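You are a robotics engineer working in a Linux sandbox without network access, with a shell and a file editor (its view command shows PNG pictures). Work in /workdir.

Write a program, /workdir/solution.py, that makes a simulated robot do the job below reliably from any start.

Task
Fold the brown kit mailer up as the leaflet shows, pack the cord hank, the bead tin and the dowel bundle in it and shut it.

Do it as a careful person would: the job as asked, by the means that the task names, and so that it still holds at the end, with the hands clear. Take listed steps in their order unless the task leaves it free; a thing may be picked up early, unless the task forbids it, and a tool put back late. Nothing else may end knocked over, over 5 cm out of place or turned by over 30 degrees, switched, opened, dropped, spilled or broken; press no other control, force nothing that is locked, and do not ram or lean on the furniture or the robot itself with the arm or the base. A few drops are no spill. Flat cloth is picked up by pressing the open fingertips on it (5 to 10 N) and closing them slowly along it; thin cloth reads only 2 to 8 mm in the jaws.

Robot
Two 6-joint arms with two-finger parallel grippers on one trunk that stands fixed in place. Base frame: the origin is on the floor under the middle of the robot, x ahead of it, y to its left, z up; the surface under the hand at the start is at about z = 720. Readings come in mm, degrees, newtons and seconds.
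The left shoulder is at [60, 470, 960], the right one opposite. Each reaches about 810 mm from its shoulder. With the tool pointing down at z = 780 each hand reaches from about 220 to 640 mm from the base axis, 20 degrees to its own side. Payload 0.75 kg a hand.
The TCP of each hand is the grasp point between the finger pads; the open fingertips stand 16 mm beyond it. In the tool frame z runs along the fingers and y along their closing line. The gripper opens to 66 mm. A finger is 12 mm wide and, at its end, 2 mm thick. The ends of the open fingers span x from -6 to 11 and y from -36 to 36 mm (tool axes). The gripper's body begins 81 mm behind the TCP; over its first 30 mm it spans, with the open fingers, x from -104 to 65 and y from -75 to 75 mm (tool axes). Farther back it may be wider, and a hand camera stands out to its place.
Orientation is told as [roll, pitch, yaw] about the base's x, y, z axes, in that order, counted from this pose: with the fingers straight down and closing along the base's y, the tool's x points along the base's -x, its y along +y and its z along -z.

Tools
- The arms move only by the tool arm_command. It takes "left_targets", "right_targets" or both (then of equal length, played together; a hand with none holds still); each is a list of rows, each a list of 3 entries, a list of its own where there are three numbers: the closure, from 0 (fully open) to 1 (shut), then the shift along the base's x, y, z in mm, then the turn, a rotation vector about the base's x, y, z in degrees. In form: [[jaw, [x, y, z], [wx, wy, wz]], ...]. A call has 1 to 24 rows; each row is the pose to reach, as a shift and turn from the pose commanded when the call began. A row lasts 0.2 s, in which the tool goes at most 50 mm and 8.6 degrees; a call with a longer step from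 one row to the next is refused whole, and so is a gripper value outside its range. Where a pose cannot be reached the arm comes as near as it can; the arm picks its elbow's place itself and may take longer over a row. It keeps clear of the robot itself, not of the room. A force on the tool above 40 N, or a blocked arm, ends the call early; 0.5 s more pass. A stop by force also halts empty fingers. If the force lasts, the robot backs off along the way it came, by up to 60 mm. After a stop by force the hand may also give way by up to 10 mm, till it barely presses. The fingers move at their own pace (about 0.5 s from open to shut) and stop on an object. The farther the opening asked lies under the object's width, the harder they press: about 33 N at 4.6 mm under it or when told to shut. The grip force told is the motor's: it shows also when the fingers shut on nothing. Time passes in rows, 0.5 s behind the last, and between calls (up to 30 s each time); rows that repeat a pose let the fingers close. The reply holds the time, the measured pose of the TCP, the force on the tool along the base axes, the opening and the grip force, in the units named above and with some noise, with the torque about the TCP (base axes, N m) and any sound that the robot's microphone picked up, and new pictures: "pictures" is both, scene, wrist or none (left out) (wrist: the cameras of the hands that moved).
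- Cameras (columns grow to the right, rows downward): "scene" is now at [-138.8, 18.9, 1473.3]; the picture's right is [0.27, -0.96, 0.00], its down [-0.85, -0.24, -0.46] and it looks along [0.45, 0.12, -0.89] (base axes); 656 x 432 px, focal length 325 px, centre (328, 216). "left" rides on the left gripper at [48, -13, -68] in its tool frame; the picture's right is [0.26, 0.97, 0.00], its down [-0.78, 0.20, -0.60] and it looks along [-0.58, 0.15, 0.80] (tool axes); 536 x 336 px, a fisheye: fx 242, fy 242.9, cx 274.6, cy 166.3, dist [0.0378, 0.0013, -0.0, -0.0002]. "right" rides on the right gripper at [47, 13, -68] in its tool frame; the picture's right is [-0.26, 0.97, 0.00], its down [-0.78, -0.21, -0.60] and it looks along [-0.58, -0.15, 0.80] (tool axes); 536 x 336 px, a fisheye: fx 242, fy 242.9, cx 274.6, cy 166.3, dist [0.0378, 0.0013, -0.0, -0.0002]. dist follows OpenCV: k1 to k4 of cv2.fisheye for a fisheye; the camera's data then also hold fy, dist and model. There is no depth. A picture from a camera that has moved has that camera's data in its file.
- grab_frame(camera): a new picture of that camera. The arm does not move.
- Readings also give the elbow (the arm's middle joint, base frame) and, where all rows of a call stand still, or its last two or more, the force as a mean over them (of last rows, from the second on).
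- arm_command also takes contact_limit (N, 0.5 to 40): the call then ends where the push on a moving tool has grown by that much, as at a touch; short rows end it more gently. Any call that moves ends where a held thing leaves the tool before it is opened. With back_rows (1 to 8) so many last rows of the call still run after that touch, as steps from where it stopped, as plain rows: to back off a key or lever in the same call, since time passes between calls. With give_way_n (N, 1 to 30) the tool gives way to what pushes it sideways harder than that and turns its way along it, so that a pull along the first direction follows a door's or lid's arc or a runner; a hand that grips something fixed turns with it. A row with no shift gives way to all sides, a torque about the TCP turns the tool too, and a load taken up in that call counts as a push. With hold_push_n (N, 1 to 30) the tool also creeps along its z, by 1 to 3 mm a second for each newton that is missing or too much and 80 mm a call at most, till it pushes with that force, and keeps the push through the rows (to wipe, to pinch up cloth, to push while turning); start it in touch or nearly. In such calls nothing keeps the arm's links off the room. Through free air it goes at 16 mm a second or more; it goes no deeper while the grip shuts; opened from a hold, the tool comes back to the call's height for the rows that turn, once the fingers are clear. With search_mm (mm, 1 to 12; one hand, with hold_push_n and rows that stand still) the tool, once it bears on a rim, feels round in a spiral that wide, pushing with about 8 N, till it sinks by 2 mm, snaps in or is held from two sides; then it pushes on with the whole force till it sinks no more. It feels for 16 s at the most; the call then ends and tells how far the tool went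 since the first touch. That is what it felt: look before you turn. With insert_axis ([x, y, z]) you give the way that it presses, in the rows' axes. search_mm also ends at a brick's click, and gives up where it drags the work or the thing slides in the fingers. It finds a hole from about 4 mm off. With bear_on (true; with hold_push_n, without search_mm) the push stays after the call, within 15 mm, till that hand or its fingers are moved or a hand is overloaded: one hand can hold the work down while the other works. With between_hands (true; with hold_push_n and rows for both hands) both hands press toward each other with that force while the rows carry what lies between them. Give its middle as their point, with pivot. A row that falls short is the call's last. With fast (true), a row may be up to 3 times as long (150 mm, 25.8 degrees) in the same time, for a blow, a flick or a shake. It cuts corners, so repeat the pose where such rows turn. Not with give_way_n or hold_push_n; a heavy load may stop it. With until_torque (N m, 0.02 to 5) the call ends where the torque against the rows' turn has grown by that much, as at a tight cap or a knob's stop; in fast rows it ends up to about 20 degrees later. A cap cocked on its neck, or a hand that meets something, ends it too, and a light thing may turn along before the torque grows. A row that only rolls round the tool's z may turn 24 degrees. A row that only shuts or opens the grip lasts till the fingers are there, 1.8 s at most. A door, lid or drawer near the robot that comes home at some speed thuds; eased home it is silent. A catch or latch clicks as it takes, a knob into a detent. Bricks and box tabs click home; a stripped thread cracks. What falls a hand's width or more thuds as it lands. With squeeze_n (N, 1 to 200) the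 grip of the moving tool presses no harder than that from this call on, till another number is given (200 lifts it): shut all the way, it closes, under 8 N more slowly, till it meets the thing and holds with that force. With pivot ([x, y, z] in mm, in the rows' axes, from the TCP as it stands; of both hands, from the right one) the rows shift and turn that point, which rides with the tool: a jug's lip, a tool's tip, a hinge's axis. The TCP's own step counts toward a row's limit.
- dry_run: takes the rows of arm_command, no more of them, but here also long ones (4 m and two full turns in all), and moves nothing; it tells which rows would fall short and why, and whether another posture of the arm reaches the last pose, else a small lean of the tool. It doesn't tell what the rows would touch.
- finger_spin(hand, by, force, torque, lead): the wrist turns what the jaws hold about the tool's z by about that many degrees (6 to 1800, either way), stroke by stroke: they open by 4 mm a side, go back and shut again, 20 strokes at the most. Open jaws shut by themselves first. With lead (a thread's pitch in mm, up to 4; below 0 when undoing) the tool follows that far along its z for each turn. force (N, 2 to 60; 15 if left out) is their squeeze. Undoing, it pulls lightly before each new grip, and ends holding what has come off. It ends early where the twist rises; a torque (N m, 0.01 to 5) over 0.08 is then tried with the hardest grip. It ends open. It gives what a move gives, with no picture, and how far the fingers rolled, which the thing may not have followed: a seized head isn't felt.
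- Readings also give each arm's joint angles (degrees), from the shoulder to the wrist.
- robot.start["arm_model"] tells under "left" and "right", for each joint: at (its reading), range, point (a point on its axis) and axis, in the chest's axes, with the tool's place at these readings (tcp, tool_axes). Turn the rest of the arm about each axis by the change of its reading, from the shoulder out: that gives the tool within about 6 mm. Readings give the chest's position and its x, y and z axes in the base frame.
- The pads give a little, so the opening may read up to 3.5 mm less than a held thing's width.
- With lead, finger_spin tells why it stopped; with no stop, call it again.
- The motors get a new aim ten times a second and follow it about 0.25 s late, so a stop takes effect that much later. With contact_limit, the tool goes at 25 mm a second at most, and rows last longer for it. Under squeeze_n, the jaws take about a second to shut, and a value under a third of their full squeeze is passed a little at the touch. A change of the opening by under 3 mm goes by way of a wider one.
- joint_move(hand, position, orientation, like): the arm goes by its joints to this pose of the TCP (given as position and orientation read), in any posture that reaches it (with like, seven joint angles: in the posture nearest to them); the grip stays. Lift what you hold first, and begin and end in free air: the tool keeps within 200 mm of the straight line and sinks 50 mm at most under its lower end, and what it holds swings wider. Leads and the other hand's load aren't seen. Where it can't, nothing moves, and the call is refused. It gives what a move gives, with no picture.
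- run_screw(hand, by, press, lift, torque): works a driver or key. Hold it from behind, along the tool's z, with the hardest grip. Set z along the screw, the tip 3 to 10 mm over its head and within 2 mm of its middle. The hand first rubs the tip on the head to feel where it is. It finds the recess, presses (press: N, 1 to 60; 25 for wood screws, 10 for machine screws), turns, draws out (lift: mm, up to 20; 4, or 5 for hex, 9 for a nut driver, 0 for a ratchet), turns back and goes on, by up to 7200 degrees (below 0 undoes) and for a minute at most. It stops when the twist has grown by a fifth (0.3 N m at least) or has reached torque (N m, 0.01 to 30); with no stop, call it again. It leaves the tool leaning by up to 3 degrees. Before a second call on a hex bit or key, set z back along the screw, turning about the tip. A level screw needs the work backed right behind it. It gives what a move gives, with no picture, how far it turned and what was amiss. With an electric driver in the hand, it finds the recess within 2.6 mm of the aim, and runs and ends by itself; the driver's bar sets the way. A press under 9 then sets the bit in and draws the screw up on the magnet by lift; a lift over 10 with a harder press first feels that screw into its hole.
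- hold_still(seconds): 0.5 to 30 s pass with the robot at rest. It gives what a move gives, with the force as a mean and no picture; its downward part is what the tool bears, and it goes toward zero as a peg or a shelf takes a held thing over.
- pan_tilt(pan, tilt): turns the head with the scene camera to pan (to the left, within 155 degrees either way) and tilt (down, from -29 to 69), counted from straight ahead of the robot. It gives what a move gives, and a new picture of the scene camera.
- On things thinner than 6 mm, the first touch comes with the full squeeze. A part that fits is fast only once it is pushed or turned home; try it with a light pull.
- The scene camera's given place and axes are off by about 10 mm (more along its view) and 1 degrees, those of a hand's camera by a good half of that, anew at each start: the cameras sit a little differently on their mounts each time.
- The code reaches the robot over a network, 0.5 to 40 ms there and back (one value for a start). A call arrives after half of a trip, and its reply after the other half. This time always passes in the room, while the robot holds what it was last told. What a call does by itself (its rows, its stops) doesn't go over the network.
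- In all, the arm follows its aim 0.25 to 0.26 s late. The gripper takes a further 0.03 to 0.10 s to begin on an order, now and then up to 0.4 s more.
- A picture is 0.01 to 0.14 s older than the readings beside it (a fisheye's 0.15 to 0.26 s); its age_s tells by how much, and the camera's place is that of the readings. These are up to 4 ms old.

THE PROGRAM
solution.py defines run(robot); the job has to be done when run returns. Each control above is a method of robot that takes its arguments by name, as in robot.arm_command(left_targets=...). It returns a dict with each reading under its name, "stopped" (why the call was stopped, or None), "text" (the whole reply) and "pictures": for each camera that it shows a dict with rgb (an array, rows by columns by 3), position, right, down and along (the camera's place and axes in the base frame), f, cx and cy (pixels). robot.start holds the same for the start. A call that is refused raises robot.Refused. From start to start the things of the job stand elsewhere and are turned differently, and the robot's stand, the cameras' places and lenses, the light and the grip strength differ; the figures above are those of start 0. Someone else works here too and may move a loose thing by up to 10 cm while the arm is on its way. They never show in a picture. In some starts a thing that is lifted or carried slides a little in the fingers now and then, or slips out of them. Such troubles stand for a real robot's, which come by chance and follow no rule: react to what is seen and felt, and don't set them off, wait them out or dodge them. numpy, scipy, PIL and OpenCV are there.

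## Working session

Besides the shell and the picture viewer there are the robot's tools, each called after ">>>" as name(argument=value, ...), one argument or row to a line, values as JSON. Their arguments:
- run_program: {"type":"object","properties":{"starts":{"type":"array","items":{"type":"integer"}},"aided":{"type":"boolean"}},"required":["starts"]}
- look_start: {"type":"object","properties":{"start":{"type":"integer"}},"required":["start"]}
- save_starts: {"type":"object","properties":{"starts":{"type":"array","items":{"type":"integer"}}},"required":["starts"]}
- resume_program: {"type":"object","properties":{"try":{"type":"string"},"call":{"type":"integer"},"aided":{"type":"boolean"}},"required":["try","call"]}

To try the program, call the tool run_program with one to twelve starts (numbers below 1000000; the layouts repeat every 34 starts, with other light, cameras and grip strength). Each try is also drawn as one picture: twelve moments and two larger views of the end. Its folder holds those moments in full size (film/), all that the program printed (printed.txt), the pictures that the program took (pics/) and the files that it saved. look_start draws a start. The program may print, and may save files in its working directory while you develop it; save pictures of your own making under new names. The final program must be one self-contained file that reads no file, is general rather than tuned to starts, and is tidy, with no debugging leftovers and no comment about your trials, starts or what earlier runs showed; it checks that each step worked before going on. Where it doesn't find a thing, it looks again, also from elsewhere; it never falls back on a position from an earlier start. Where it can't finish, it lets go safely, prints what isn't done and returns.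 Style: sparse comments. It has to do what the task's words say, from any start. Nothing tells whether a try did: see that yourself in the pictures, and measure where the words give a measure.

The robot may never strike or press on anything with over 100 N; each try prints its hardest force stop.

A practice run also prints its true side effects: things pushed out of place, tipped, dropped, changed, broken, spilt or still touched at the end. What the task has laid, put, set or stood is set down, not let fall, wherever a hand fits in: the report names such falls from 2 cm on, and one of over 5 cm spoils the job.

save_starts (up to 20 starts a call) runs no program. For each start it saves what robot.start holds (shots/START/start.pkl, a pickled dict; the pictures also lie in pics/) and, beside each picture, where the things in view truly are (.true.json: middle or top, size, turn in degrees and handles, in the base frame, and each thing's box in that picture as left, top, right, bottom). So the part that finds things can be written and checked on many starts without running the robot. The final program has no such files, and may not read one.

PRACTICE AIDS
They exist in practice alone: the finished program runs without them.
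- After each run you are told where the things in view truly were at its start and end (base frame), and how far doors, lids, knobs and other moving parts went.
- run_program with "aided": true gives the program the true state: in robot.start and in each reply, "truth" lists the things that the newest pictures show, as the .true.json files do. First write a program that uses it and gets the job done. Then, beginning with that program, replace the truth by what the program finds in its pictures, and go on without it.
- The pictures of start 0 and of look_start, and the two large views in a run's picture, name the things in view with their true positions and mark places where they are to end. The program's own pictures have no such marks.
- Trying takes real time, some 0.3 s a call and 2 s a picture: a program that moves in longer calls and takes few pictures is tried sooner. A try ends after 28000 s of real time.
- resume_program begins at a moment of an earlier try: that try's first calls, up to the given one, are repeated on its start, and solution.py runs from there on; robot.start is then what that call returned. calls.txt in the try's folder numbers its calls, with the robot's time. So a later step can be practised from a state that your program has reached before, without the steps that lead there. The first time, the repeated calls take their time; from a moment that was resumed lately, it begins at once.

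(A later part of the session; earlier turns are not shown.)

```bash
cd /workdir; cat src/f_pack.py src/g_job.py; cat mk.py
```

```text
# ---------------------------------------------------------------- packing

GRIP_HEIGHT = 11.
# Where a thing goes in the box, its turn there, and how the hand tilts to get by the lid and the walls.
SLOTS_IN_BOX = {'bead tin': ((23, -45), (0, 180), rx(-12)), 'cord hank': ((23, 23), (90, -90), ry(-28)),
                'dowel bundle': ((-17, 0), (90, -90), ry(-4))}


def footprint(name, place, rim=0.):
    half = np.array(SIZES[name][:2]) / 2 + rim
    points = np.unique(block((0, -half[0], half[0], -half[1], half[1]), (0, -half[0], half[0], -half[1], half[1]), 8), axis=0)
    return place(points[np.hypot(*points[:, :2].T) < half[0] + 1] if name == 'bead tin' else points)


def grip_on(centre, R, jaw=0., back=0.):
    return Way(centre + (6 - back) * R[:, 2], R, jaw)


class Packer(Folder):
    def grips(self, hand, name, tilts):
        """Ways to take a thing, the best first: (worth, tilt along it, its turn, tool axes)."""
        arm, place, found = self.hands[hand], self.places[name], []
        centre, jaw, obstacles = place(0, 0, GRIP_HEIGHT), min(66, SIZES[name][1] + 24), self.obstacles(hand)
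        near = [footprint(n, p) + 14 * UP for n, p in self.places.items() if n != name]
        near = cKDTree(np.vstack(near + [np.zeros((1, 3))]))
        for yaw in range(0, 360, 20) if name == 'bead tin' else (place.yaw, place.yaw + 180):
            for along in tilts:
                for across in (0, 8, -8, 16, -16):
                    R = rz(yaw) @ rx(across) @ ry(along) @ DOWN
                    ways = [grip_on(centre + abs(sin(across)) * jaw / 3 * UP, R, jaw, back) for back in (0, 45, 100)]
                    margin = min(arm.margin(w.p, w.R) for w in ways)
                    if margin > 2:
                        room = min(self.room(ways, obstacles, -20), 3 * near.query(hand_points(ways[0]))[0].min() - 9)
                        found.append((min(margin, 9) + min(room, 14) - .7 * abs(across), along, yaw, ways[0]))
                        break
        return sorted(found, key=lambda g: -g[0])

    def take(self, hand, name, plan):
        """plan gives the grip and what goes with it. It is made anew where the thing is not as last seen."""
        for _ in range(4):
            was, (way, rest) = self.places[name], plan()
            hover = shifted(way, -100 * way.R[:, 2], 66)
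            self.locate(name, self.views({hand: hover}))
            now = self.places[name]
            twist = 0 if name == 'bead tin' else wrap(now.yaw - was.yaw, 180)
            if np.linalg.norm(now.origin - was.origin) < 14 and abs(twist) < 12:
                break
        else:
            raise Trouble('the %s does not stay in its place' % name)
        way = Way(now.origin + rz(twist) @ (way.p - was.origin), rz(twist) @ way.R, way.jaw)
        self.hands.reach(hand, shifted(way, -32 * way.R[:, 2]))
        self.hands.go(hand, way, step=14, free=.6)
        self.hands.go(hand, way._replace(jaw=0), rest=4, squeeze_n=20)
        self.check_grip(hand, name)
        self.hands.carrying = name
        self.hands.go(hand, shifted(way, 42 * UP, 0), step=20)
        return rest

    def check_grip(self, hand, name):
        if not -9 < self.hands[hand].gap - SIZES[name][1] < 6:
            raise Trouble('the %s is not in the fingers' % name)

    def put(self, hand, name, way, above):
        self.travel({hand: shifted(way, above)})
        self.hands.reach(hand, shifted(way, above * .8))
        self.check_grip(hand, name)
        self.hands.go(hand, way, step=16, free=.6)
        self.check_grip(hand, name)
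        self.hands.carrying = None
        jaw = self.hands[hand].gap + 8
        self.hands.go(hand, way._replace(jaw=jaw), rest=2)
        self.hands.go(hand, shifted(way, above, jaw), step=25)

    def hand_for(self, name):
        return 'left' if self.places[name].y > 0 else 'right'

    def pack(self, name):
        hand = self.hand_for(name)
        arm, obstacles, (at, yaws, tilt) = self.hands[hand], self.obstacles(hand), SLOTS_IN_BOX[name]
        width, height = SIZES[name][1:]
        centre = self.box(*at, CARD + GRIP_HEIGHT + 1 + np.hypot(*tilt[:2, 2]) * (width - height / 2) / 2)
        ends = []
        for along in range(-32, 33, 4):
            for yaw in yaws:
                R = tilt @ rz(yaw) @ ry(along) @ DOWN
                way = grip_on(centre, self.box.R @ R, width + 7)
                above = self.box.R @ vec(80 * R[0, 2] / R[2, 2] - 6, 0, 80)
                ways = [shifted(way, above * f) for f in (0, .3, .6, 1)]
                margin = min(arm.margin(w.p, w.R) for w in ways)
                if margin > 3:
                    clear = obstacles.query(np.vstack([hand_points(w) for w in ways]).reshape(-1, 3)[
                        np.vstack([hand_points(w) for w in ways])[:, 2] > TABLE + 25], distance_upper_bound=30)[0].min()
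                    ends.append((min(margin, 9) + 2 * min(clear, 9) - .1 * abs(along), along, way._replace(jaw=0), above))

        def plan():
            options = [(worth + value - .02 * np.abs(arm.joints(*grip[:2]) - arm.joints(*way[:2])).max(), grip, (way, above))
                       for worth, along, _, grip in self.grips(hand, name, {end[1] for end in ends})
                       for value, same, way, above in ends if same == along]
            if not options:
                raise Trouble('the %s is out of reach' % name)
            return max(options, key=lambda option: option[0])[1:]

        self.put(hand, name, *self.take(hand, name, plan))
        self.places[name] = Frame(*centre[:2], self.box.yaw + yaws[0])

    def park(self, name, busy):
        """Sets a thing down where the work does not need the table. busy: points that have to stay free."""
        hand = self.hand_for(name)
        arm = self.hands[hand]

        def plan():
            place = self.places[name]
            clutter = self.clutter[cKDTree(footprint(name, place, 22)).query(self.clutter)[0] > 8]
            others = [footprint(n, p, 10) for n, p in self.places.items() if n != name]
            free = cKDTree(np.vstack([busy, clutter] + others))
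            spots = []
            for x in np.arange(270, 570, 10.):
                for y in np.arange(170, 430, 10.) * SIDE[hand]:
                    for yaw in (0, 45, 90, 135) if name != 'bead tin' else (0,):
                        points = footprint(name, Frame(x, y, yaw))
                        room = min(free.query(points)[0].min(), self.far + 8 - points[:, 0].max(), points[:, 0].min() - 245)
                        stretch = np.linalg.norm((shoulder(hand) - (x, y, 0))[:2])
                        spots.append((min(room, 16) - .01 * np.hypot(x - place.x, y - place.y) - .1 * max(0, stretch - 530), x, y, yaw))
            grips = self.grips(hand, name, range(-32, 33, 8))
            for _, along, grip_yaw, grip in sorted(grips, key=lambda g: .1 * abs(g[1]) - g[0])[:12]:
                for _, x, y, yaw in sorted(spots, reverse=True)[:6]:
                    turns = [yaw, yaw + 180] if name != 'bead tin' else [grip_yaw + t for t in (0, 30, -30, 60, -60)]
                    for to in sorted(turns, key=lambda t: abs(wrap(t - grip_yaw))):
                        swing = rz(to - grip_yaw)
                        way = Way(vec(x, y, TABLE + .5) + swing @ (grip.p - place.origin), swing @ grip.R, 0)
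                        if min(arm.margin(way.p + z * UP, way.R) for z in (0, 45)) > 4:
                            return grip, (way, Frame(x, y, yaw))
            raise Trouble('the %s cannot be moved out of the way' % name)

        way, place = self.take(hand, name, plan)
        self.put(hand, name, way, 42 * UP)
        self.places[name] = place


# ---------------------------------------------------------------- the job

class Job(Packer):
    def ensure(self, what, done, act, *panels, tries=4):
        """Does a step, and again, till the pictures show it done."""
        for _ in range(tries):
            if done():
                return
            try:
                act()
            except (Trouble, self.robot.Refused) as trouble:
                print('%s: %s' % (what, trouble))
                self.withdraw()
            self.observe(*panels)
        if not done():
            raise Trouble('could not ' + what)

    def within(self, low, high, *panels):
        return lambda: all(low <= self.angles[name] <= high for name in panels)

    def slide_to(self, goal):
        slide, near = (self.carry, (20, 30, 8)) if self.angles['front'] > 70 else (self.drag, (13, 20, 6))
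        self.ensure('slide the mailer into place', lambda: (np.abs(self.box.values() - goal.values()) < near).all(), lambda: slide(goal))

    def set_up(self):
        for last in (False, False, True):
            try:
                views = self.calibrate()
                break
            except Trouble:
                if last:
                    raise
        self.survey(views)
        y = np.clip(self.box.y, -20, 20)
        self.stands = Frame(np.clip(self.box.x, 305, 345), y, 0), Frame(402, y, 0)

    def clear_table(self):
        first, second = self.stands
        blank = np.vstack([card_points(Frame(0, 0, 0), {}) - TABLE * UP]) * (1, 1, 0)
        busy = [Frame(*(self.box.values() * (1 - f) + first.values() * f))(blank[::3]) for f in np.linspace(0, 1, 6)]
        busy += [second(block((0, -150, 70, -240, 240), (0, -150, 70, -240, 240))), first(block((0, 140, 205, -175, 0), (0, 140, 205, -175, 0)))]
        busy = np.vstack(busy)
        tree = cKDTree(busy)
        for name in sorted(SIZES, key=lambda name: -SIZES[name][0]):
            def clear():
                place = self.places[name]
                stretch = np.linalg.norm((place.origin - shoulder(self.hand_for(name)))[:2])
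                return tree.query(footprint(name, place))[0].min() > 7 and stretch < 575
            self.handle(name, 'move the %s out of the way' % name, clear, lambda: self.park(name, busy))

    def handle(self, name, what, done, act):
        for _ in range(6):
            if done():
                return
            try:
                act()
            except (Trouble, self.robot.Refused) as trouble:
                print('%s: %s' % (what, trouble))
                self.withdraw()
                self.observe()
                self.locate(name, [])
        if not done():
            raise Trouble('could not ' + what)

    def raise_walls(self):
        if self.angles['back'] < 25:
            self.slide_to(self.stands[0])
        self.ensure('lift the lid', self.within(25, 100, 'back'), self.lift_lid, 'back', 'lid', 'right wing', tries=7)
        self.slide_to(self.stands[1])
        self.ensure('raise the back wall', self.within(75, 100, 'back'), self.raise_back, 'back', 'lid', 'right wing')
        self.slide_to(self.stands[1])
        self.ensure('lift the front wall', self.within(24, 100, 'front'), self.lift_front, 'front', 'right front ear', tries=7)
        self.ensure('raise the front wall', self.within(76, 100, 'front'), self.raise_front, 'front', 'right front ear', 'left front ear')

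    def turn_in_ears(self):
        for hand in ('right', 'left'):
            ears = {wall: '%s %s ear' % (hand, wall) for wall in ('back', 'front')}

            def turn_in():
                self.slide_to(self.stands[1])
                self.turn_ears(hand, [wall for wall, ear in ears.items() if self.angles[ear] < 74])

            self.ensure('turn in the %s ears' % hand, self.within(74, 100, *ears.values()), turn_in, *ears, *ears.values())
        self.square_walls('left')
        self.observe('front', 'back')

    def roll_sides(self):
        for hand in ('right', 'left'):
            parts = [hand + ' ' + part for part in ('outer', 'top', 'inner')]

            def roll():
                self.slide_to(self.stands[1])
                self.roll_side(hand)

            self.ensure('roll the %s wall' % hand, lambda: self.angles[parts[0]] > 80 and sum(map(self.angles.get, parts)) > 255,
                        roll, *parts, tries=10)
            self.seat_side(hand)
            self.observe(*parts)

    def packed(self, name):
        return (np.abs(self.box.local(self.places[name].origin)[:2]) < (48, 78)).all()

    def pack_things(self):
        for name in SLOTS_IN_BOX:
            self.handle(name, 'pack the ' + name, lambda: self.packed(name), lambda: (self.pack(name), self.observe()))

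    def fold_flaps(self):
        for hand in SIDE:
            wing, tops = hand + ' wing', [157, 154, 151, 148]

            def fold():
                self.steady(OTHER[hand])
                if self.angles['tuck'] < 55 and self.angles[wing] < 45:
                    self.fold_tuck(hand)
                if self.angles[wing] < 88:
                    self.fold_wing(hand, tops.pop())
                self.leave_front(OTHER[hand])

            self.ensure('fold the %s and the tuck flap' % wing, lambda: self.angles[wing] >= 88 and self.angles['tuck'] >= 55,
                        fold, 'tuck', wing)

    def shut_lid(self):
        self.ensure('shut the lid', self.within(85, 97, 'lid'), lambda: self.shut('left' if self.box.yaw < 6 else 'right'), 'lid', 'tuck')

    STEPS = [('find the mailer and the things', set_up), ('clear the table', clear_table),
             ('raise the front and back walls', raise_walls), ('turn in the ears', turn_in_ears),
             ('roll the side walls', roll_sides), ('pack the things', pack_things),
             ('fold the wings and the tuck flap', fold_flaps), ('shut the lid', shut_lid)]


def run(robot):
    job = Job(robot)
    for i, (_, step) in enumerate(Job.STEPS):
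        try:
            step(job)
        except (Trouble, robot.Refused) as trouble:
            job.withdraw()
            print('Stopped: %s. Not done: %s.' % (trouble, '; '.join(what for what, _ in Job.STEPS[i:])))
            return
    print('The mailer is folded, packed and shut.')
#!/usr/bin/env python3
"mk.py final | mk.py [see=bi] [last=7] [exp=x1] [from=063:120]"
import sys,glob,base64,pickle,py_compile
s=''.join(open(f).read() for f in sorted(glob.glob('/workdir/src/*.py')))
if sys.argv[1:]!=['final']:
    o=dict(a.split('=') for a in sys.argv[1:]); r=None
    for one in o['from'].split(',') if 'from' in o else []:
        run,call=one.split(':'); d=sorted(glob.glob('/workdir/runs/%s*'%run),key=len)[0]; cps=pickle.load(open(d+'/cps.pkl','rb'))
        if int(call) not in cps: sys.exit('checkpoints: %s'%sorted(cps))
        r=(r or [])+[(int(call),base64.b64encode(cps[int(call)]).decode())]
    s+=open('/workdir/dev/harness.py').read()+'RESUME=%r\nSEEING=%r\nLAST=%s\nCALLS=%s\n'%(r,o.get('see',''),o.get('last',9),o.get('calls',700))
    if 'exp' in o: s+=open('/workdir/dev/%s.py'%o['exp']).read()
open('/workdir/solution.py','w').write(s); py_compile.compile('/workdir/solution.py',doraise=True)
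```

```bash
cd /workdir; cat src/b_view.py src/c_blank.py; ls dev; cat dev/lg.py dev/o.sh
```

```text
# ---------------------------------------------------------------- pictures

def sample(image, px):
    px = np.asarray(px, np.float32)
    return cv2.remap(image, px[..., 0], px[..., 1], cv2.INTER_LINEAR, borderMode=cv2.BORDER_REPLICATE)


class View:
    def __init__(self, picture, arm=None):
        self.data, self.arm = picture, arm
        self.rgb = cv2.GaussianBlur(np.asarray(picture['rgb'], np.float32), (0, 0), .6)
        self.red = np.ascontiguousarray(self.rgb[..., 0])
        self.brown = self.rgb @ np.float32([1, -.75, -.25])
        self.p, self.R = camera_pose(picture)
        if arm:
            self.seat, self.gap = arm.seat, arm.gap
            R = self.R @ arm.seat[1].T
            self.q = inverse(arm.name, self.p - R @ arm.seat[0], R)
            self.replaced()

    def replaced(self):
        self.p, self.R = self.placed(self.arm.offset, self.arm.mount)
        return self

    def seated(self, mount):
        return self.seat[0] + mount[3:], turn(mount[:3]) @ self.seat[1]

    def placed(self, offset, mount):
        p, R = forward(self.arm.name, self.q + offset)
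        seat_p, seat_R = self.seated(mount)
        return p + R @ seat_p, R @ seat_R

    def project(self, points, pose=None):
        p, R = pose or (self.p, self.R)
        X, c = (points - p) @ R, self.data
        if 'dist' in c:
            r = np.maximum(np.hypot(X[..., 0], X[..., 1]), 1e-9)
            t, k = np.arctan2(r, X[..., 2]), c['dist']
            t2 = t * t
            scale = t * (1 + t2 * (k[0] + t2 * (k[1] + t2 * (k[2] + t2 * k[3])))) / r
        else:
            scale = 1 / np.maximum(X[..., 2], 1e-6)
        return np.stack([c['f'] * scale * X[..., 0] + c['cx'], c.get('fy', c['f']) * scale * X[..., 1] + c['cy']], -1)

    def inside(self, px, border=4):
        h, w = self.red.shape
        ok = (px[..., 0] > border) & (px[..., 0] < w - 1 - border) & (px[..., 1] > border) & (px[..., 1] < h - 1 - border)
        if 'dist' in self.data:
            ok &= np.hypot(px[..., 0] - self.data['cx'], px[..., 1] - self.data['cy']) < 262
        return ok

    def plan(self, xs, ys, z):
        """The picture laid flat on a level plane, and where it shows that plane."""
        X, Y = np.meshgrid(xs, ys, indexing='ij')
        px = self.project(np.stack([X, Y, np.full_like(X, z)], -1))
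        return sample(self.rgb, px), self.inside(px)

    def across(self, points, along, outward, pose=None):
        """Pixels of edge points and their outward normals in the picture."""
        px = self.project(points, pose)
        t = self.project(points + .5 * along, pose) - px
        n = unit(np.stack([t[:, 1], -t[:, 0]], 1) + 1e-12)
        return px, n * np.sign(((self.project(points + .5 * outward, pose) - px) * n).sum(1))[:, None]


def steps(image, px, n, reach):
    """How much the picture falls outward, every half pixel within reach."""
    s = np.arange(-reach - 1, reach + 1.01, .5)
    line = sample(image, px[:, None] + s[None, :, None] * n[:, None])
    return s[2:-2], line[:, :-4] - line[:, 4:], line[:, :-4]


def peaks(s, score):
    k, i = np.clip(score.argmax(1), 1, len(s) - 2), np.arange(len(score))
    a, b, c = score[i, k - 1], score[i, k], score[i, k + 1]
    return s[k] + .5 * np.clip(.5 * (a - c) / np.minimum(a - 2 * b + c, -1e-6), -1, 1), (i, k)


def card_map(rgb, seen):
    """1 on card, -1 on the table, 0 where it is neither."""
    tint = (rgb @ np.float32([1, -.75, -.25])) / (rgb.mean(-1) + 12)
    bright = rgb[..., 0] > .4 * np.percentile(rgb[..., 0][seen & (tint > .05)], 75) if (seen & (tint > .05)).any() else seen
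    return np.float32(((tint > .05) & (tint < .5) & bright) * 1. - ((tint < -.03) & (rgb[..., 1] > .95 * rgb[..., 2]))) * seen


# ---------------------------------------------------------------- the flat blank
# Box frame: origin under the base's middle, x toward the lid, y to the left.

RIM = [(269, 0), (269, 58), (266, 69), (259, 76), (250, 79), (217.5, 79), (217.5, 83.5), (211, 83.5), (192, 132),
       (159, 132), (135, 116), (122, 105), (116, 94), None, (109, 92), (108, 114), (93, 139), (61, 139), None,
       (55, 141), (55, 151), (51, 151), (48, 213), (40, 213), None, (15, 213), (0, 213), (-15, 213), None, (-40, 213),
       (-48, 213), (-51, 151), (-55, 151), (-55, 141), None, (-61, 139), (-93, 139), (-108, 114), (-109, 92),
       (-111, 88), (-111, 20)]
SLOTS = [(39, 85), (17, 85), (17, 89), (39, 89), None, (-17, 85), (-39, 85), (-39, 89), (-17, 89)]
OUTLINE = np.array([p for p in RIM if p] + [(p[0], -p[1]) for p in RIM[::-1] if p], float)


def rim_points(line, spacing=5.):
    points, normals = [], []
    for a, b in zip(line, line[1:]):
        if a and b and np.hypot(b[0] - a[0], b[1] - a[1]) > 6:
            a, b = vec(*a), vec(*b)
            t, n = unit(b - a), max(1, int(np.linalg.norm(b - a) / spacing))
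            for f in (np.arange(n) + .5) / n:
                p = a + 1.5 * t + (b - a - 3 * t) * f
                points += [(p[0], p[1], CARD), (p[0], -p[1], CARD)]
                normals += [(t[1], -t[0], 0), (t[1], t[0], 0)]
    return np.array(points), np.array(normals)


BLANK = rim_points(RIM + [None] + SLOTS)


class Frame:
    def __init__(self, x, y, yaw):
        self.x, self.y, self.yaw = x, y, yaw
        self.origin, self.R = vec(x, y, TABLE), rz(yaw)

    def __call__(self, *p):
        return self.origin + np.asarray(p[0] if len(p) == 1 else p, float) @ self.R.T

    def local(self, p):
        return (p - self.origin) @ self.R

    def values(self):
        return vec(self.x, self.y, self.yaw)


def search_blank(view, near, reach, yaws, scales=(1.,), cell=4.):
    """The place where the blank's shape best covers what looks like card."""
    span = int(300 / cell)
    grid = np.arange(-span - int(reach / cell), span + int(reach / cell) + 1) * cell
    seen = card_map(*view.plan(near[0] + grid, near[1] + grid, TABLE + CARD))
    best = (-np.inf,)
    for yaw in yaws:
        for scale in scales:
            shape = np.zeros((2 * span + 1,) * 2, np.uint8)
            corners = (OUTLINE @ rz(yaw)[:2, :2].T * scale / cell + span)[:, ::-1]
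            cv2.fillPoly(shape, [np.int32(corners * 16)], 1, shift=4)
            band = cv2.dilate(shape, np.ones((13, 13))) - cv2.erode(shape, np.ones((13, 13)))
            weight = np.float32(band * (2. * shape - 1) + .25 * shape)
            score = cv2.matchTemplate(seen, weight, cv2.TM_CCORR) / np.abs(weight).sum()
            i, j = np.unravel_index(score.argmax(), score.shape)
            if score[i, j] > best[0]:
                best = score[i, j], Frame(near[0] + grid[i + span], near[1] + grid[j + span], yaw), scale
    return best


def blank_edges(view, frame, pose, reach):
    """Points of the blank's rim, the pixels where they are found and the normals there."""
    points, out = frame(BLANK[0]), BLANK[1] @ frame.R.T
    points[:, 2] -= CARD / 2 * (((pose[0] - points) * out).sum(1) > 0)
    px, n = view.across(points, np.cross(out, UP), out, pose)
    s, tint, _ = steps(view.brown, px, n, reach)
    _, fall, level = steps(view.red, px, n, reach)
    off, at = peaks(s, tint if reach > 3 else np.where(tint > 2, fall, 0))
    ok = view.inside(px) & (tint[at] > 5) & (level[at] - fall[at] > .3 * level[at])
    return frame.local(points[ok]), (px + off[:, None] * n)[ok], n[ok]


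def edge_misses(view, frame, pose, edges):
    return ((view.project(frame(edges[0]), pose) - edges[1]) * edges[2]).sum(1)


def fit_camera(view, frame, pose, reaches=(18, 12, 8, 5, 3, 3)):
    """Moves the camera till the blank fits its picture; gives the pose and the edges that fit."""
    def moved(x):
        return pose[0] + x[3:], turn(x[:3]) @ pose[1]
    x = np.zeros(6)
    for reach in reaches:
        edges = blank_edges(view, frame, moved(x), reach)
        x = least_squares(lambda x: np.r_[edge_misses(view, frame, moved(x), edges) * 6 / reach, x[:3] / 4, x[3:] / 15],
                          x, loss='cauchy', max_nfev=12).x
    good = np.abs(edge_misses(view, frame, moved(x), edges)) < 1.2
    return moved(x), tuple(e[good] for e in edges), good.mean() if len(good) else 0.


def match_blank(view, frame):
    """Where a hand's camera stands in the box frame, or None."""
    _, found, scale = search_blank(view, frame.origin, 88, frame.yaw + np.arange(-12, 13, 3), (.9, .95, 1, 1.05, 1.1))
    back = frame.R @ found.R.T
    guess = frame.origin + back @ (view.p - found.origin) / scale, back @ view.R
    fits = [fit_camera(view, frame, pose) for pose in (guess, (view.p, view.R))]
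    (p, R), edges, share = max(fits, key=lambda f: len(f[1][0]))
    return (frame.local(p), frame.R.T @ R) if len(edges[0]) > 70 and share > .65 else None


# ---------------------------------------------------------------- calibration

def finger_edges(gap):
    """Outline of the fingertips in the tool frame: points, directions, outward directions."""
    lines = [((7.3, -.4, 15.6), (-.2, -.4, 15.6), (0, 0, 1), 5), ((-1.9, -.2, 13.6), (-13.4, 2.7, -20), (-1, 0, 0), 10),
             ((8.7, 1.8, 13.6), (14.3, 10.2, -10), (1, 0, 0), 10)]
    rows = []
    for s in (1, -1):
        for a, b, out, count in lines:
            a, b = (vec(p[0], s * (gap / 2 + p[1]), p[2]) for p in (a, b))
            rows += [(a + (b - a) * f, unit(b - a), out) for f in np.linspace(0, 1, count)]
    return tuple(np.array(column, float) for column in zip(*rows))


def match_fingers(views):
    """The fingertips' edges in pictures taken with the same opening."""
    view = views[0]
    image = np.mean([np.log(v.rgb.mean(-1) + 8) for v in views], 0)
    points, along, out = finger_edges(view.gap)
    p, R = view.seat
    px, n = view.across(points, along, out, view.seat)
    grid = np.arange(-15, 15.1, 1.25)
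    shifts = np.stack(np.meshgrid(grid, grid, grid), -1).reshape(-1, 3)
    px = view.project(points[None] - shifts[:, None], view.seat)
    x = shifts[np.minimum(sample(image, px + 2.5 * n) - sample(image, px - 2.5 * n), .7).sum(1).argmax()]
    for reach in (5, 3, 3):
        px, n = view.across(points, along, out, (p + x, R))
        s, fall, _ = steps(np.exp(image), px, n, reach)
        off, at = peaks(s, -fall)
        ok = fall[at] < -8
        edges = points[ok], (px + off[:, None] * n)[ok], n[ok]
        x = least_squares(lambda x: ((view.project(edges[0], (p + x, R)) - edges[1]) * edges[2]).sum(1), x, loss='cauchy').x
    return view, edges, x


def solve_calibration(hands, frame, matches, fingers, touches=()):
    """Joint offsets, camera mounts and the blank's place, from all pictures and touches at once."""
    spread = np.r_[np.tile(np.r_[1.5, 1, 1, 3, 2, 3, [.7] * 3, [6] * 3], 2), 30, 30, 5]
    start = np.r_[np.zeros(24), frame.values()]
    part = {'left': slice(0, 12), 'right': slice(12, 24)}
    marks = np.array([(x, y, z) for x in (-40, 40) for y in (-40, 40) for z in (0, 120)], float)

    def misses(x):
        box, out = Frame(*x[24:]), []
        for view, (p, R) in matches:
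            mine = x[part[view.arm.name]]
            told_p, told_R = view.placed(mine[:6], mine[6:])
            out.append((box.local(told_p + marks @ told_R.T) - p - marks @ R.T).ravel())
        return np.array(out)

    def residual(x):
        out = [misses(x).ravel() / 1.7, (x - start) / spread]
        for view, edges, _ in fingers:
            pose = view.seated(x[part[view.arm.name]][6:])
            out.append(((view.project(edges[0], pose) - edges[1]) * edges[2]).sum(1) / 1.5)
        for hand, q in touches:
            p, R = forward(hand, q + x[part[hand]][:6])
            out.append(np.repeat((p + R @ TIP)[2] - TABLE - CARD + .5, 10) / 1.5)
        return np.concatenate(out)

    x = start.copy()
    for view, _, shift in fingers:
        x[part[view.arm.name]][9:] = shift
    x = least_squares(residual, x, x_scale=spread, loss='soft_l1').x
    for h in SIDE:
        hands[h].offset, hands[h].mount = x[part[h]][:6], x[part[h]][6:]
    return Frame(*x[24:]), np.sqrt((misses(x) ** 2).mean(1))
base.py
dry.py
e1.py
e2.py
flatfit.py
hands.py
harness.py
lg.py
lib1.py
model.py
o.sh
ps.py
x1.py
x10.py
x11.py
x12.py
x13.py
x14.py
x15.py
x16.py
x17.py
x18.py
x19.py
x2.py
x20.py
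x21.py
x22.py
x23.py
x24.py
x25.py
x3.py
x30.py
x31.py
x4.py
x5.py
x6.py
x7.py
x8.py
x9.py
#!/usr/bin/env python3
"lg.py run from to [angles regex]: call by call"
import sys,glob,pickle,re,numpy as np
np.set_printoptions(precision=1,suppress=True,linewidth=200)
src=open('/workdir/dev/harness.py').read(); exec(src[src.index('def panel_name'):src.index('def print')])
d=sorted(glob.glob('/workdir/runs/%s*'%sys.argv[1]))[-1]; a,b=int(sys.argv[2]),int(sys.argv[3]); pat=sys.argv[4] if len(sys.argv)>4 else '.'
for e in pickle.load(open(d+'/log.pkl','rb')):
    if not a<=e['n']<=b: continue
    s='%d %s'%(e['n'],'<'.join(w if i==0 or 1 else w for i,w in enumerate([w for w in e['where'] if not w.startswith(('reach','views','lift'))][:1])))
    for h,(p,aim,f,gap,moved) in e['tips'].items():
        if moved or e['k']=='hold_still': s+=' %s(%.0f %.0f %.1f)e(%.0f %.0f %.0f)f(%.0f %.0f %.0f)g%.0f'%(h[0].upper(),*p,*(p-aim),*f,gap)
    t=e['truth'].get('brown kit mailer')
    if t: s+=' box %d %d %d %d/%d'%(*t['centre'],t['yaw']+90,t['tilt'])
    for n,t in sorted(e['truth'].items()):
        k=short(panel_name(n)) if 'now' in t else ''.join(w[0] for w in n.split())
        if 'now' in t and re.fullmatch(pat,k) and abs(t['now'])>.6: s+=' %s=%.0f'%(k,t['now'])
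        elif 'now' not in t and pat!='.' and re.fullmatch(pat,k): s+=' %s=%s'%(k,(*map(int,t['centre']),int(t['yaw']),int(t['tilt'])))
    print(s,*[x for x in e['ex'] if x])
#!/bin/bash
for d in /workdir/runs/$1*; do echo "#### $(basename $d)"; sed -E 's/ +/ /g; s/\(the readings are from after the stop\).*//; s/ unseen: \[\]//; s/, approached as far as the arm can//' $d/out.txt | grep -v '^== ' | cut -c1-${2:-200}; tail -1 $d/out.txt | grep '^== '; done
```

```bash
cd /workdir; grep -n "def roll_over" -A48 runs/068_start7/solution.py
```

```text
1039:    def roll_over(self, hand):
1040-        """Rolls the inner wall over the ears and draws its tabs down into their slots."""
1041-        go, arm = self.hands.go, self.hands[hand]
1042-
1043-        def astride(y, z, jaw, lean, pitch, inward=0., down=0.):
1044-            return self.pose(hand, (-4, y, z), lean, pitch, 0, jaw, (0, -inward, -down), OUT)
1045-
1046-        def upright(b):
1047-            return astride(93.2 + 46 * cos(b) + 1.4 * sin(b), 1.4 + 46 * sin(b), 60, 45, 0, 2.5 * sin(b), -2.5 * cos(b))
1048-
1049-        def gripped(z, jaw=0., down=0.):
1050-            return self.pose(hand, (-4, 90.3, z), 2, 22, 0, jaw, (0, 0, -down))
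1051-
1052-        self.pin_base(OTHER[hand], astride(175, 50, 60, 45, 0))
1053-        self.hands.reach(hand, astride(160, 36, 60, 45, 0), astride(140, 28, 60, 45, 0))
1054-        go(hand, *map(upright, (50, 65, 80, 89)), step=10)
1055-        self.follow()
1056-        go(hand, astride(96, 47, 46, 22, 0, 2), astride(96, 40, 40, 15, 14, 2), astride(96, 32, 36, 13, 22, 2, 1),
1057-           astride(96, 34, 22, 7, 22, 1.5), astride(95, 42, 12, 3, 22, 1), step=8, swing=5, squeeze_n=35)
1058-        self.follow()
1059-        self.hands.heard = ''
1060-        go(hand, gripped(45, 10), gripped(45), rest=5, squeeze_n=20)
1061-        for force in (12, 18, 22, 24, 26, 26, 26):
1062-            z = self.tip(hand)[2]
1063-            if 'click' in self.hands.heard or z < 22:
1064-                break
1065-            go(hand, gripped(z - 1, 0, force), step=3, rest=2)
1066-        self.angles.update({hand + ' outer': 90, hand + ' top': 82, hand + ' inner': 98})
1067-        way = Way(*arm.pose(), 0)
1068-        go(hand, way, way._replace(jaw=34), rest=1)
1069-        go(hand, gripped(85, 34))
1070-        self.unpin((0, 10, 85))
1071-
1072-    def roll_side(self, hand):
1073-        outer, bend = self.angles[hand + ' outer'], self.angles[hand + ' top'] + self.angles[hand + ' inner']
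1074-        (self.roll_over if outer > 25 and bend > 50 else self.crease_side if outer + bend > 12 else self.pry_side)(hand)
1075-
1076-    def seat_side(self, hand):
1077-        def above(z, down=0.):
1078-            return self.pose(hand, (0, 87, z), 8, 22, push=(0, 0, -down))
1079-        self.travel({hand: above(95)})
1080-        self.hands.reach(hand, above(72))
1081-        self.hands.go(hand, above(63, 8), above(63, 15), above(63, 21), step=3, rest=4)
1082-        self.hands.go(hand, above(62), above(90))
1083-
1084-    def grip_front(self, hand):
1085-        def astride(y, z, jaw):
1086-            return self.pose(hand, (-54 - z * cos(self.angles['front']), y, z), 28, 4, -90, jaw)
1087-        self.travel({hand: astride(10, 100, 30)})
```

```bash
cd /workdir; cat dev/harness.py; dev/o.sh 075_start7 | tail -30; python3 dev/lg.py 075_start7 227 262 'rO|rT|rI|B|F|rFE|rBE'
```

```text
import pickle, base64, zlib, traceback, sys, time
np.set_printoptions(precision=1, suppress=True, linewidth=200)
def note(*a):
    with open('out.txt', 'a') as f: f.write(' '.join(map(str, a)) + '\n')
def panel_name(n):
    n = n.replace('brown kit mailer', '').strip()
    return n.replace('outer wall', 'outer').replace('wall top', 'top').replace('inner wall', 'inner').replace(' wall', '').replace(' flap', '').replace('lid wing', 'wing')
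def short(n):
    return {'front':'F','back':'B','lid':'Lid','tuck':'Tk'}.get(n) or n.replace('left ','l').replace('right ','r').replace('front ear','FE').replace('back ear','BE').replace('outer','O').replace('top','T').replace('inner','I').replace('wing','W')
def print(*a):
    note('PRINT', *a)
class Spy:
    def __init__(s, robot):
        s._r, s.start, s.Refused, s.n, s.log, s.truth, s.J, s.clock = robot, robot.start, robot.Refused, 0, [], {}, None, 0
        s.see(robot.start)
    def see(s, r):
        for t in r.get('truth') or []: s.truth[t['name']] = dict(t, call=s.n)
    def __getattr__(s, k):
        def call(**kw):
            r = getattr(s._r, k)(**kw); s.n += 1; s.see(r); s.clock = r.get('clock', s.clock)
            f, where = sys._getframe(1), []
            while f:
                if f.f_code.co_name not in ('send','move','go','call','run','<lambda>','<module>','<listcomp>','ensure','handle','wait','look','dev_run') and f.f_code.co_filename == sys._getframe(0).f_code.co_filename: where.append('%s:%d' % (f.f_code.co_name, f.f_lineno))
                f = f.f_back
            J, tips = s.J, {}
            if J and J.box and 'left_position' in r:
                for h in SIDE:
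                    a = J.hands[h]; tips[h] = (J.box.local(a.pose(inverse(h, *read_pose(r, h)))[0]), J.box.local(a.pose(a.aim)[0]), np.array(r.get(h + '_mean force', r[h + '_contact_force'])) @ J.box.R, r[h + '_finger_gap'], h + '_targets' in kw)
            ex = [l for l in r['text'].split('\n') if not l.startswith(('left_','right_','chest','head','clock','right joints','left joints','stops so far','taken','picture'))]
            s.log.append(dict(n=s.n, k=k, where=where, tips=tips, ex=ex, truth={t['name']: t for t in r.get('truth') or []}, clock=s.clock, box=J.box.values() if J and J.box else None,
                              joints={h: dict(q=inverse(h, *read_pose(r, h)), aim=a.aim.copy(), lead=a.lead.copy(), push=a.push.copy(), drift=a.drift.copy(), moved=h + '_targets' in kw, rows=len(kw.get(h + '_targets', ()))) for h, a in J.hands.arms.items()} if J and 'left_position' in r else None))
            if ex and any(ex): note('   !!', s.n, where[:3], ex)
            return r
        return call
def pack_view(v):
    d = {k: x for k, x in v.__dict__.items() if k not in ('rgb', 'red', 'brown', 'arm', 'data') and not k.startswith('_')}
    d['arm'] = dict(v.arm.__dict__) if v.arm else None
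    d['data'] = dict(v.data, rgb=cv2.imencode('.png', np.asarray(v.data['rgb'], np.uint8))[1])
    return d
class Dev(Job):
    shift, stage = np.zeros(3), 0
    def true_box(s):
        t = s.robot.truth.get('brown kit mailer')
        return None if t is None else vec(t['centre'][0], t['centre'][1], t['yaw'] + 90) + s.shift
    def true_angles(s, since=6):
        return {panel_name(n): t['now'] for n, t in s.robot.truth.items() if 'now' in t and 'mailer' in n and t['call'] >= s.robot.n - since}
    def true_place(s, name):
        t = s.robot.truth.get(name)
        return None if t is None else vec(t['centre'][0], t['centre'][1], t['yaw']) + s.shift
    def record(s, kind, views, **more):
        pickle.dump(dict(views=[pack_view(v) for v in views], truth=s.robot.truth, n=s.robot.n, shift=s.shift, box=s.box.values(), angles=dict(s.angles),
                         places={k: p.values() for k, p in s.places.items()}, hands={h: dict(s.hands[h].__dict__) for h in SIDE}, scene_pose=s.scene_pose, **more),
                    open('%s_%03d.pkl' % (kind, s.robot.n), 'wb'))
    def calibrate(s):
        views = Job.calibrate(s)
        s.shift = np.zeros(3)
        if s.true_box() is not None: s.shift = s.box.values() - s.true_box()
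        note('calibrated', s.box.values(), 'shift', s.shift)
        return views
    def fit(s, views, changed):
        s.record('box', views, changed=changed)
        true = s.true_angles()
        if 'b' in SEEING:
            t0 = time.process_time(); box, angles = Job.fit(s, views, changed); t0 = time.process_time() - t0
            note('%3d seen' % s.robot.n, box.values(), 'err', box.values() - s.true_box() if s.robot.truth else '', '%.1fs' % t0,
                 ' '.join('%s=%.0f%s' % (short(k), a, '(%.0f)' % true[k] if k in true else '') for k, a in angles.items() if k in changed or abs(a - true.get(k, a)) > 4))
            return box, angles
        angles = dict(s.angles, **true)
        note('%3d true' % s.robot.n, s.true_box(), ' '.join('%s=%.0f' % (short(k), a) for k, a in angles.items() if k in changed or (k in true and abs(a - s.angles[k]) > 2)), 'unseen:', [short(k) for k in changed if k not in true])
        return Frame(*s.true_box()), angles
    def observe(s, *changed, hands=SIDE):
        Job.observe(s, *changed, hands=hands)
        if len(hands) == 2: s.checkpoint()
        if s.robot.n > CALLS: raise SystemExit('call cap')
    def survey(s, views):
        if 'i' in SEEING:
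            s.record('survey0', views); Job.survey(s, views)
            for name in SIZES: note('   survey', name, s.places[name].values(), s.true_place(name))
            return
        for h in SIDE: views += s.views({h: Way(vec(340, 270 * SIDE[h], 980), attitude(SIDE[h], 0, 0, 0), 66)})
        views.append(s.look_down()); s.record('survey', views)
        for name in SIZES: s.places[name] = Frame(*s.true_place(name))
        s.clutter = np.array([(327, 500, TABLE), (327, 267, TABLE)] + [(*(t['centre'][:2] + s.shift[:2]), TABLE) for n, t in s.robot.truth.items() if 'peg' in n])
        s.far = max(s.far, max(footprint(n, p)[:, 0].max() for n, p in s.places.items()))
    def locate(s, name, views):
        if 'i' in SEEING:
            s.record('thing', views, name=name); Job.locate(s, name, views)
            note('%3d locate' % s.robot.n, name, s.places[name].values(), s.true_place(name)); return
        views = views or [s.look_down()]
        s.record('thing', views, name=name); s.places[name] = Frame(*s.true_place(name)); note('%3d place' % s.robot.n, name, s.places[name].values())
    def checkpoint(s):
        s.robot.saved[s.robot.n] = zlib.compress(pickle.dumps(freeze({k: v for k, v in s.__dict__.items() if k not in ('robot', 'hands')}) | {'arms': {h: s.hands[h].__dict__ for h in SIDE}, 'TRUTH': s.robot.truth}))
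        pickle.dump(s.robot.saved, open('cps.pkl', 'wb'))
def freeze(o):
    if isinstance(o, Frame): return ('FRAME', o.values())
    if isinstance(o, dict): return {k: freeze(v) for k, v in o.items()}
    if isinstance(o, tuple): return tuple(freeze(v) for v in o)
    return o
def thaw(o):
    if isinstance(o, tuple) and len(o) == 2 and isinstance(o[0], str) and o[0] == 'FRAME': return Frame(*o[1])
    if isinstance(o, dict): return {k: thaw(v) for k, v in o.items()}
    if isinstance(o, tuple): return tuple(thaw(v) for v in o)
    return o
def run(robot):
    if RESUME: robot.start['pictures'] = {h: dict(position=[0,0,0], right=[1,0,0], down=[0,1,0], along=[0,0,1]) for h in SIDE}
    spy = Spy(robot); spy.saved = {}; J = spy.J = Dev(spy); t0 = time.time()
    if RESUME:
        spy.n, st = min([(n, pickle.loads(zlib.decompress(base64.b64decode(b)))) for n, b in RESUME], key=lambda c: sum(np.abs(c[1]['arms'][h]['q'] - J.hands[h].q).sum() for h in SIDE))
        for h in SIDE: J.hands[h].__dict__.update(st['arms'][h])
        spy.truth = dict(st.pop('TRUTH'), **spy.truth); del st['arms']; J.__dict__.update(thaw(st))
    try:
        if 'main' in globals(): main(J)
        else:
            for J.stage in range(J.stage, min(LAST + 1, len(Job.STEPS))):
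                note('== %s  call %d clock %.0f real %.0f' % (Job.STEPS[J.stage][0], spy.n, spy.clock, time.time() - t0))
                Job.STEPS[J.stage][1](J)
                if J.stage == 0: J.stage = 1; J.checkpoint()
            note('== END call %d clock %.0f real %.0f' % (spy.n, spy.clock, time.time() - t0))
    except (Trouble, SystemExit) as t: note('GAVE UP', t)
    except Exception: note(traceback.format_exc())
    pickle.dump(spy.log, open('log.pkl', 'wb'))
#### 075_start7
calibrated [310.8 -33.2 10.5] shift [3.8 3.8 0.5]
 21 place dowel bundle [ 451.8 -253.2 89.5]
 31 place cord hank [459.8 224.8 -75.5]
 50 true [311.8 -21.2 1.5]
 76 true [313.8 -22.2 2.5] B=33 Lid=8 rW=18
 86 true [399.8 -21.2 0.5]
102 true [399.8 -20.2 0.5] B=83 Lid=6 lBE=-7 rBE=-7 rW=-3
124 true [398.8 -19.2 0.5] F=47 Lid=0 rFE=21
139 true [401.8 -18.2 1.5] F=87 lFE=-8 rFE=-2
161 true [401.8 -18.2 1.5] F=83 B=80 rFE=83 rBE=85
179 true [400.8 -20.2 1.5] F=83 B=79 lFE=87 lBE=86
194 true [401.8 -20.2 1.5] F=87 B=86
211 true [401.8 -18.2 1.5] rO=0 rT=0 rI=20
227 true [401.8 -18.2 1.5] rO=47 rT=51 rI=41
246 true [422.8 -0.2 -5.5] rO=50 rT=52 rI=41
GAVE UP call cap
227 look_down:757 box 398 -22 721 1/0 rBE=85 rFE=83 rI=41 rO=47 rT=51
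228 travel:692 L(-36 94 134.8)e(-36 56 45)f(-6 7 2)g0 R(-1 -165 71.2)e(-1 -1 -4)f(-6 -1 3)g61 box 398 -22 721 1/0 rBE=85 rFE=83 rI=41 rO=47 rT=51
229 travel:692 L(0 38 90.6)e(0 0 1)f(-6 11 1)g0 R(-0 -165 71.3)e(-0 -1 -4)f(-4 0 2)g61 box 398 -22 721 1/0 F=85 rBE=85 rFE=83 rI=41 rO=47 rT=51
230 hold:699 L(-1 39 10.8)e(-1 1 1)f(-6 9 3)g0 box 398 -22 721 1/0 B=85 F=85 rBE=85 rFE=83 rI=41 rO=47 rT=51
231 hold:700 L(-0 38 2.3)e(-0 -0 -1)f(4 -6 23)g0 box 398 -22 721 1/0 B=85 F=85 rBE=85 rFE=83 rI=41 rO=47 rT=51
232 roll_over:1086 R(-3 -125 49.2)e(-3 -1 -2)f(-5 -3 5)g61 box 398 -22 721 1/0 B=85 F=85 rBE=85 rFE=83 rI=41 rO=47 rT=51
233 roll_over:1086 R(-1 -124 50.2)e(-1 0 -1)f(-3 -1 -1)g61 box 398 -22 721 1/0 B=85 F=85 rBE=85 rFE=83 rI=41 rO=47 rT=51
234 roll_over:1087 R(-2 -78 73.2)e(-2 1 0)f(-7 -8 8)g61 box 398 -22 721 1/0 B=85 F=84 rBE=91 rFE=91 rI=41 rO=90 rT=51
235 roll_over:1089 R(-2 -91 48.1)e(-2 -2 -5)f(0 -1 12)g22 box 398 -21 721 1/0 B=84 F=84 rBE=89 rFE=89 rI=47 rO=87 rT=82
236 unpin:734 L(-1 39 50.4)e(-0 2 -3)f(1 -2 -6)g0 box 398 -21 722 1/0 B=84 F=84 rBE=89 rFE=89 rI=47 rO=87 rT=84
237 roll_over:1093 L(-6 -52 90.7)e(0 -1 0)f(1 -1 4)g0 box 398 -21 721 1/0 B=84 F=84 rBE=89 rFE=89 rI=47 rO=87 rT=84
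238 roll_over:1094 L(-7 -79 22.2)e(-1 3 0)f(-13 26 11)g0 box 399 -28 725 4/2 B=84 F=84 rBE=89 rFE=89 rI=73 rO=89 rT=91
239 roll_over:1097 R(2 -99 45.9)e(2 -10 -7)f(-1 -6 20)g23 box 399 -29 725 4/2 B=84 F=84 rBE=89 rFE=89 rI=73 rO=89 rT=90
240 roll_over:1097 R(2 -100 45.5)e(2 -10 -7)f(-2 -5 25)g23 box 398 -30 725 5/3 B=84 F=84 rBE=89 rFE=89 rI=73 rO=89 rT=90
241 roll_over:1097 R(2 -100 45.4)e(2 -11 -7)f(-2 -5 29)g23 box 398 -30 726 5/3 B=84 F=84 rBE=89 rFE=89 rI=73 rO=89 rT=90
242 roll_over:1099 L(-3 -34 99.8)e(3 2 1)f(7 -10 -5)g0 box 398 -30 726 5/3 B=84 F=84 rBE=89 rFE=89 rI=73 rO=89 rT=91
243 roll_over:1100 R(2 -169 78.9)e(2 0 -2)f(6 2 -8)g60 box 419 -4 721 -6/0 B=83 F=84 rBE=85 rFE=83 rI=41 rO=50 rT=52
244 travel:692 L(-29 62 146.3)e(46 -81 -31)f(7 -9 -5)g66 R(-75 -143 176.0)e(-0 0 -1)f(8 3 -3)g66 box 419 -4 721 -6/0 B=83 F=84 rFE=83 rI=41 rT=52
245 travel:692 L(-74 143 176.8)e(1 -0 -0)f(7 -6 -4)g66 R(-76 -143 176.0)e(-1 -0 -1)f(7 4 -3)g66 box 419 -4 721 -6/0 F=84 rBE=85 rFE=83 rI=41 rO=50 rT=52
246 look_down:757 box 419 -4 721 -6/0 F=84 rBE=85 rFE=83 rI=41 rO=50 rT=52
```

View /workdir/start0/pics/000_scene.png

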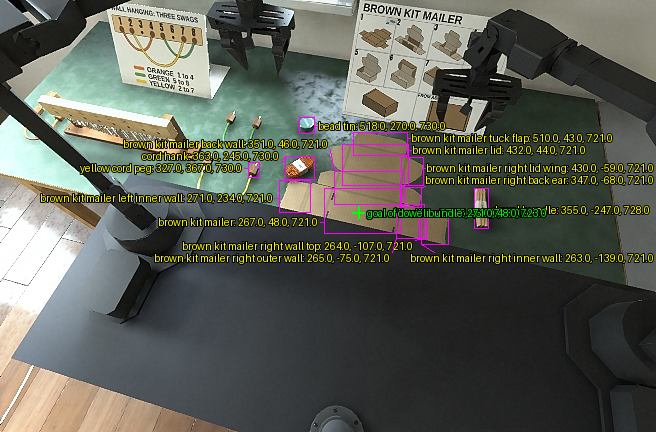

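```bash
cd /workdir; ls runs | tail -32 | tr '\n' ' '; for r in 066 067 068 069; do dev/o.sh $r 150 | grep -E '####|rO=|lO=|click|PRINT' | head -40; done
```

```text
064_start30 065_start15 065_start3 065_start30 066_start15 066_start30 067_start15 067_start23 067_start30 067_start7 068_start0 068_start11 068_start15 068_start23 068_start30 068_start7 069_start30 070_start23 071_start0 071_start11 071_start30 071_start7 072_start0 072_start11 072_start30 072_start7 073_start7 074_start7 075_start0 075_start11 075_start30 075_start7 #### 066_start15
PRINT raise the front wall: stopped in row 1 (right hand): the force on the tool passed its limit at 40 N 
PRINT raise the front wall: stopped in row 4 (right hand): the force on the tool passed its limit at 40 N 
PRINT raise the front wall: stopped in row 4 (right hand): the force on the tool passed its limit at 40 N 
PRINT raise the front wall: stopped in row 4 (right hand): the force on the tool passed its limit at 40 N 
#### 066_start30
#### 067_start15
PRINT move the cord hank out of the way: the cord hank is not in the fingers
PRINT move the cord hank out of the way: stopped in row 3 (left hand): the force on the tool passed its limit at 47 N 
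PRINT turn in the right ears: an arm fell short
PRINT turn in the right ears: an arm fell short
#### 067_start23
PRINT lift the lid: a flap slid off the right fingertip
PRINT raise the front wall: stopped in row 6 (right hand): the force on the tool passed its limit at 40 N 
PRINT roll the right wall: the right inner wall did not roll over
224 true [414.9 30. 3.6] F=87 rFE=74 rO=0 rT=-1 rI=4
PRINT roll the right wall: stopped in row 6 (left hand): the force on the tool passed its limit at 40 N 
245 true [420.9 37. 8.6] rO=1 rT=2 rI=16
PRINT roll the right wall: the right inner wall did not roll over
269 true [421.9 54. 6.6] F=72 B=66 rFE=86 rO=54 rT=27 rI=66 rW=50
PRINT roll the right wall: the right inner wall did not roll over
290 true [413.9 62. 2.6] rO=54 rT=27 rI=67
PRINT roll the right wall: the right inner wall did not roll over
311 true [405.9 68. -1.4] rO=54 rT=27 rI=68
#### 067_start30
PRINT turn in the right ears: an arm fell short
PRINT turn in the right ears: an arm fell short
PRINT turn in the right ears: an arm fell short
#### 067_start7
PRINT lift the lid: a flap slid off the right fingertip
PRINT roll the right wall: stopped in row 4 (left hand): the force on the tool passed its limit at 40 N 
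211 true [392.3 -6.9 -1.4] rO=0 rT=0 rI=20
PRINT roll the right wall: stopped in row 5 (left hand): the force on the tool passed its limit at 40 N 
222 true [396.3 0.1 0.6] rO=0 rT=0 rI=20
PRINT roll the right wall: stopped in row 5 (left hand): the force on the tool passed its limit at 40 N 
233 true [401.3 6.1 3.6] rO=0 rT=0 rI=20
PRINT roll the right wall: stopped in row 5 (left hand): the force on the tool passed its limit at 40 N 
245 true [405.3 14.1 7.6] rO=0 rT=-0 rI=20
PRINT roll the right wall: stopped in row 6 (right hand): the force on the tool passed its limit at 40 N 
267 true [383.3 5.1 5.6] B=80 rO=51 rT=38 rI=69
#### 068_start0
174 true [401.8 24.9 1.8] rO=0 rT=1 rI=18
194 true [401.8 24.9 1.8] F=68 B=63 rBE=87 rO=61 rT=6 rI=19
215 true [402.8 24.9 1.8] rO=61 rT=9 rI=22
234 true [401.8 24.9 1.8] rO=61 rT=32 rI=22
255 true [398.8 33.9 -1.2] rO=61 rT=32 rI=34
276 true [398.8 33.9 -1.2] rO=61 rT=21 rI=69
297 true [398.8 33.9 -1.2] rO=61 rT=14 rI=72
318 true [398.8 33.9 -1.2] rO=61 rT=13 rI=73
339 true [398.8 33.9 -1.2] rO=61 rT=13 rI=73
360 true [398.8 34.9 -0.2] rO=61 rT=12 rI=74
#### 068_start11
PRINT slide the mailer into place: stopped in row 3 (left hand): the force on the tool passed its limit at 40 N 
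PRINT slide the mailer into place: stopped in row 4 (left hand): the force on the tool passed its limit at 40 N 
PRINT slide the mailer into place: stopped in row 4 (left hand): the force on the tool passed its limit at 40 N 
PRINT slide the mailer into place: stopped in row 3 (left hand): the force on the tool passed its limit at 40 N 
#### 068_start15
PRINT turn in the left ears: an arm fell short
196 true [402.9 -17.1 4. ] rO=0 rT=2 rI=20
214 true [402.9 -17.1 4. ] rO=50 rT=36 rI=21
236 true [399.9 -17.1 2. ] B=78 rO=53 rT=36 rI=67
257 true [396.9 -17.1 1. ] F=80 B=80 rO=53 rT=36 rI=71
279 true [396.9 -19.1 -1. ] rO=53 rT=36 rI=72
303 true [393.9 -20.1 -3. ] rO=53 rT=36 rI=73
325 true [392.9 -21.1 -4. ] rO=53 rT=36 rI=73
347 true [390.9 -22.1 -6. ] rO=53 rT=36 rI=73
368 true [387.9 -24.1 -8. ] rO=53 rT=36 rI=73
398 true [395.9 -21.1 -3. ] rO=53 rT=36 rI=73
#### 068_start23
PRINT lift the lid: a flap slid off the right fingertip
190 true [402.9 22. 1.7] rO=0 rT=1 rI=17
210 true [402.9 22. 1.7] F=73 B=73 rO=55 rT=35 rI=16
231 true [402.9 22. 1.7] rO=56 rT=35 rI=65
253 true [400.9 22. 0.7] rO=56 rT=35 rI=66
274 true [397.9 19. -1.3] F=78 B=78 rO=56 rT=35 rI=67
294 true [395.9 19. -3.3] F=80 B=80 rO=56 rT=35 rI=71
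316 true [392.9 17. -4.3] rO=56 rT=35 rI=73
338 true [390.9 15. -6.3] rO=56 rT=35 rI=73
360 true [386.9 13. -8.3] rO=56 rT=35 rI=73
389 true [395.9 21. 1.7] rO=56 rT=35 rI=73
#### 069_start30
225 true [431. 54. -4.8] rO=50 rT=39 rI=60
251 true [422. 38. -3.8] rO=51 rT=40 rI=62
PRINT roll the right wall: a place is out of the left hand's reach
269 true [417. 13. -0.8] lFE=50 rO=52 rT=40 rI=64
286 true [424. 28. -5.8] rO=52 rT=40 rI=64
312 true [415. 42. -3.8] rO=52 rT=40 rI=64
PRINT roll the right wall: a place is out of the left hand's reach
325 true [417. 51. -3.8] rO=52 rT=40 rI=64
352 true [408. 41. 2.2] B=81 rO=52 rT=40 rI=64
369 true [424. 61. -4.8] rO=52 rT=40 rI=64
396 true [404. 42. 3.2] rO=52 rT=40 rI=64
413 true [431. 60. -8.8] rO=52 rT=42 rI=64
```

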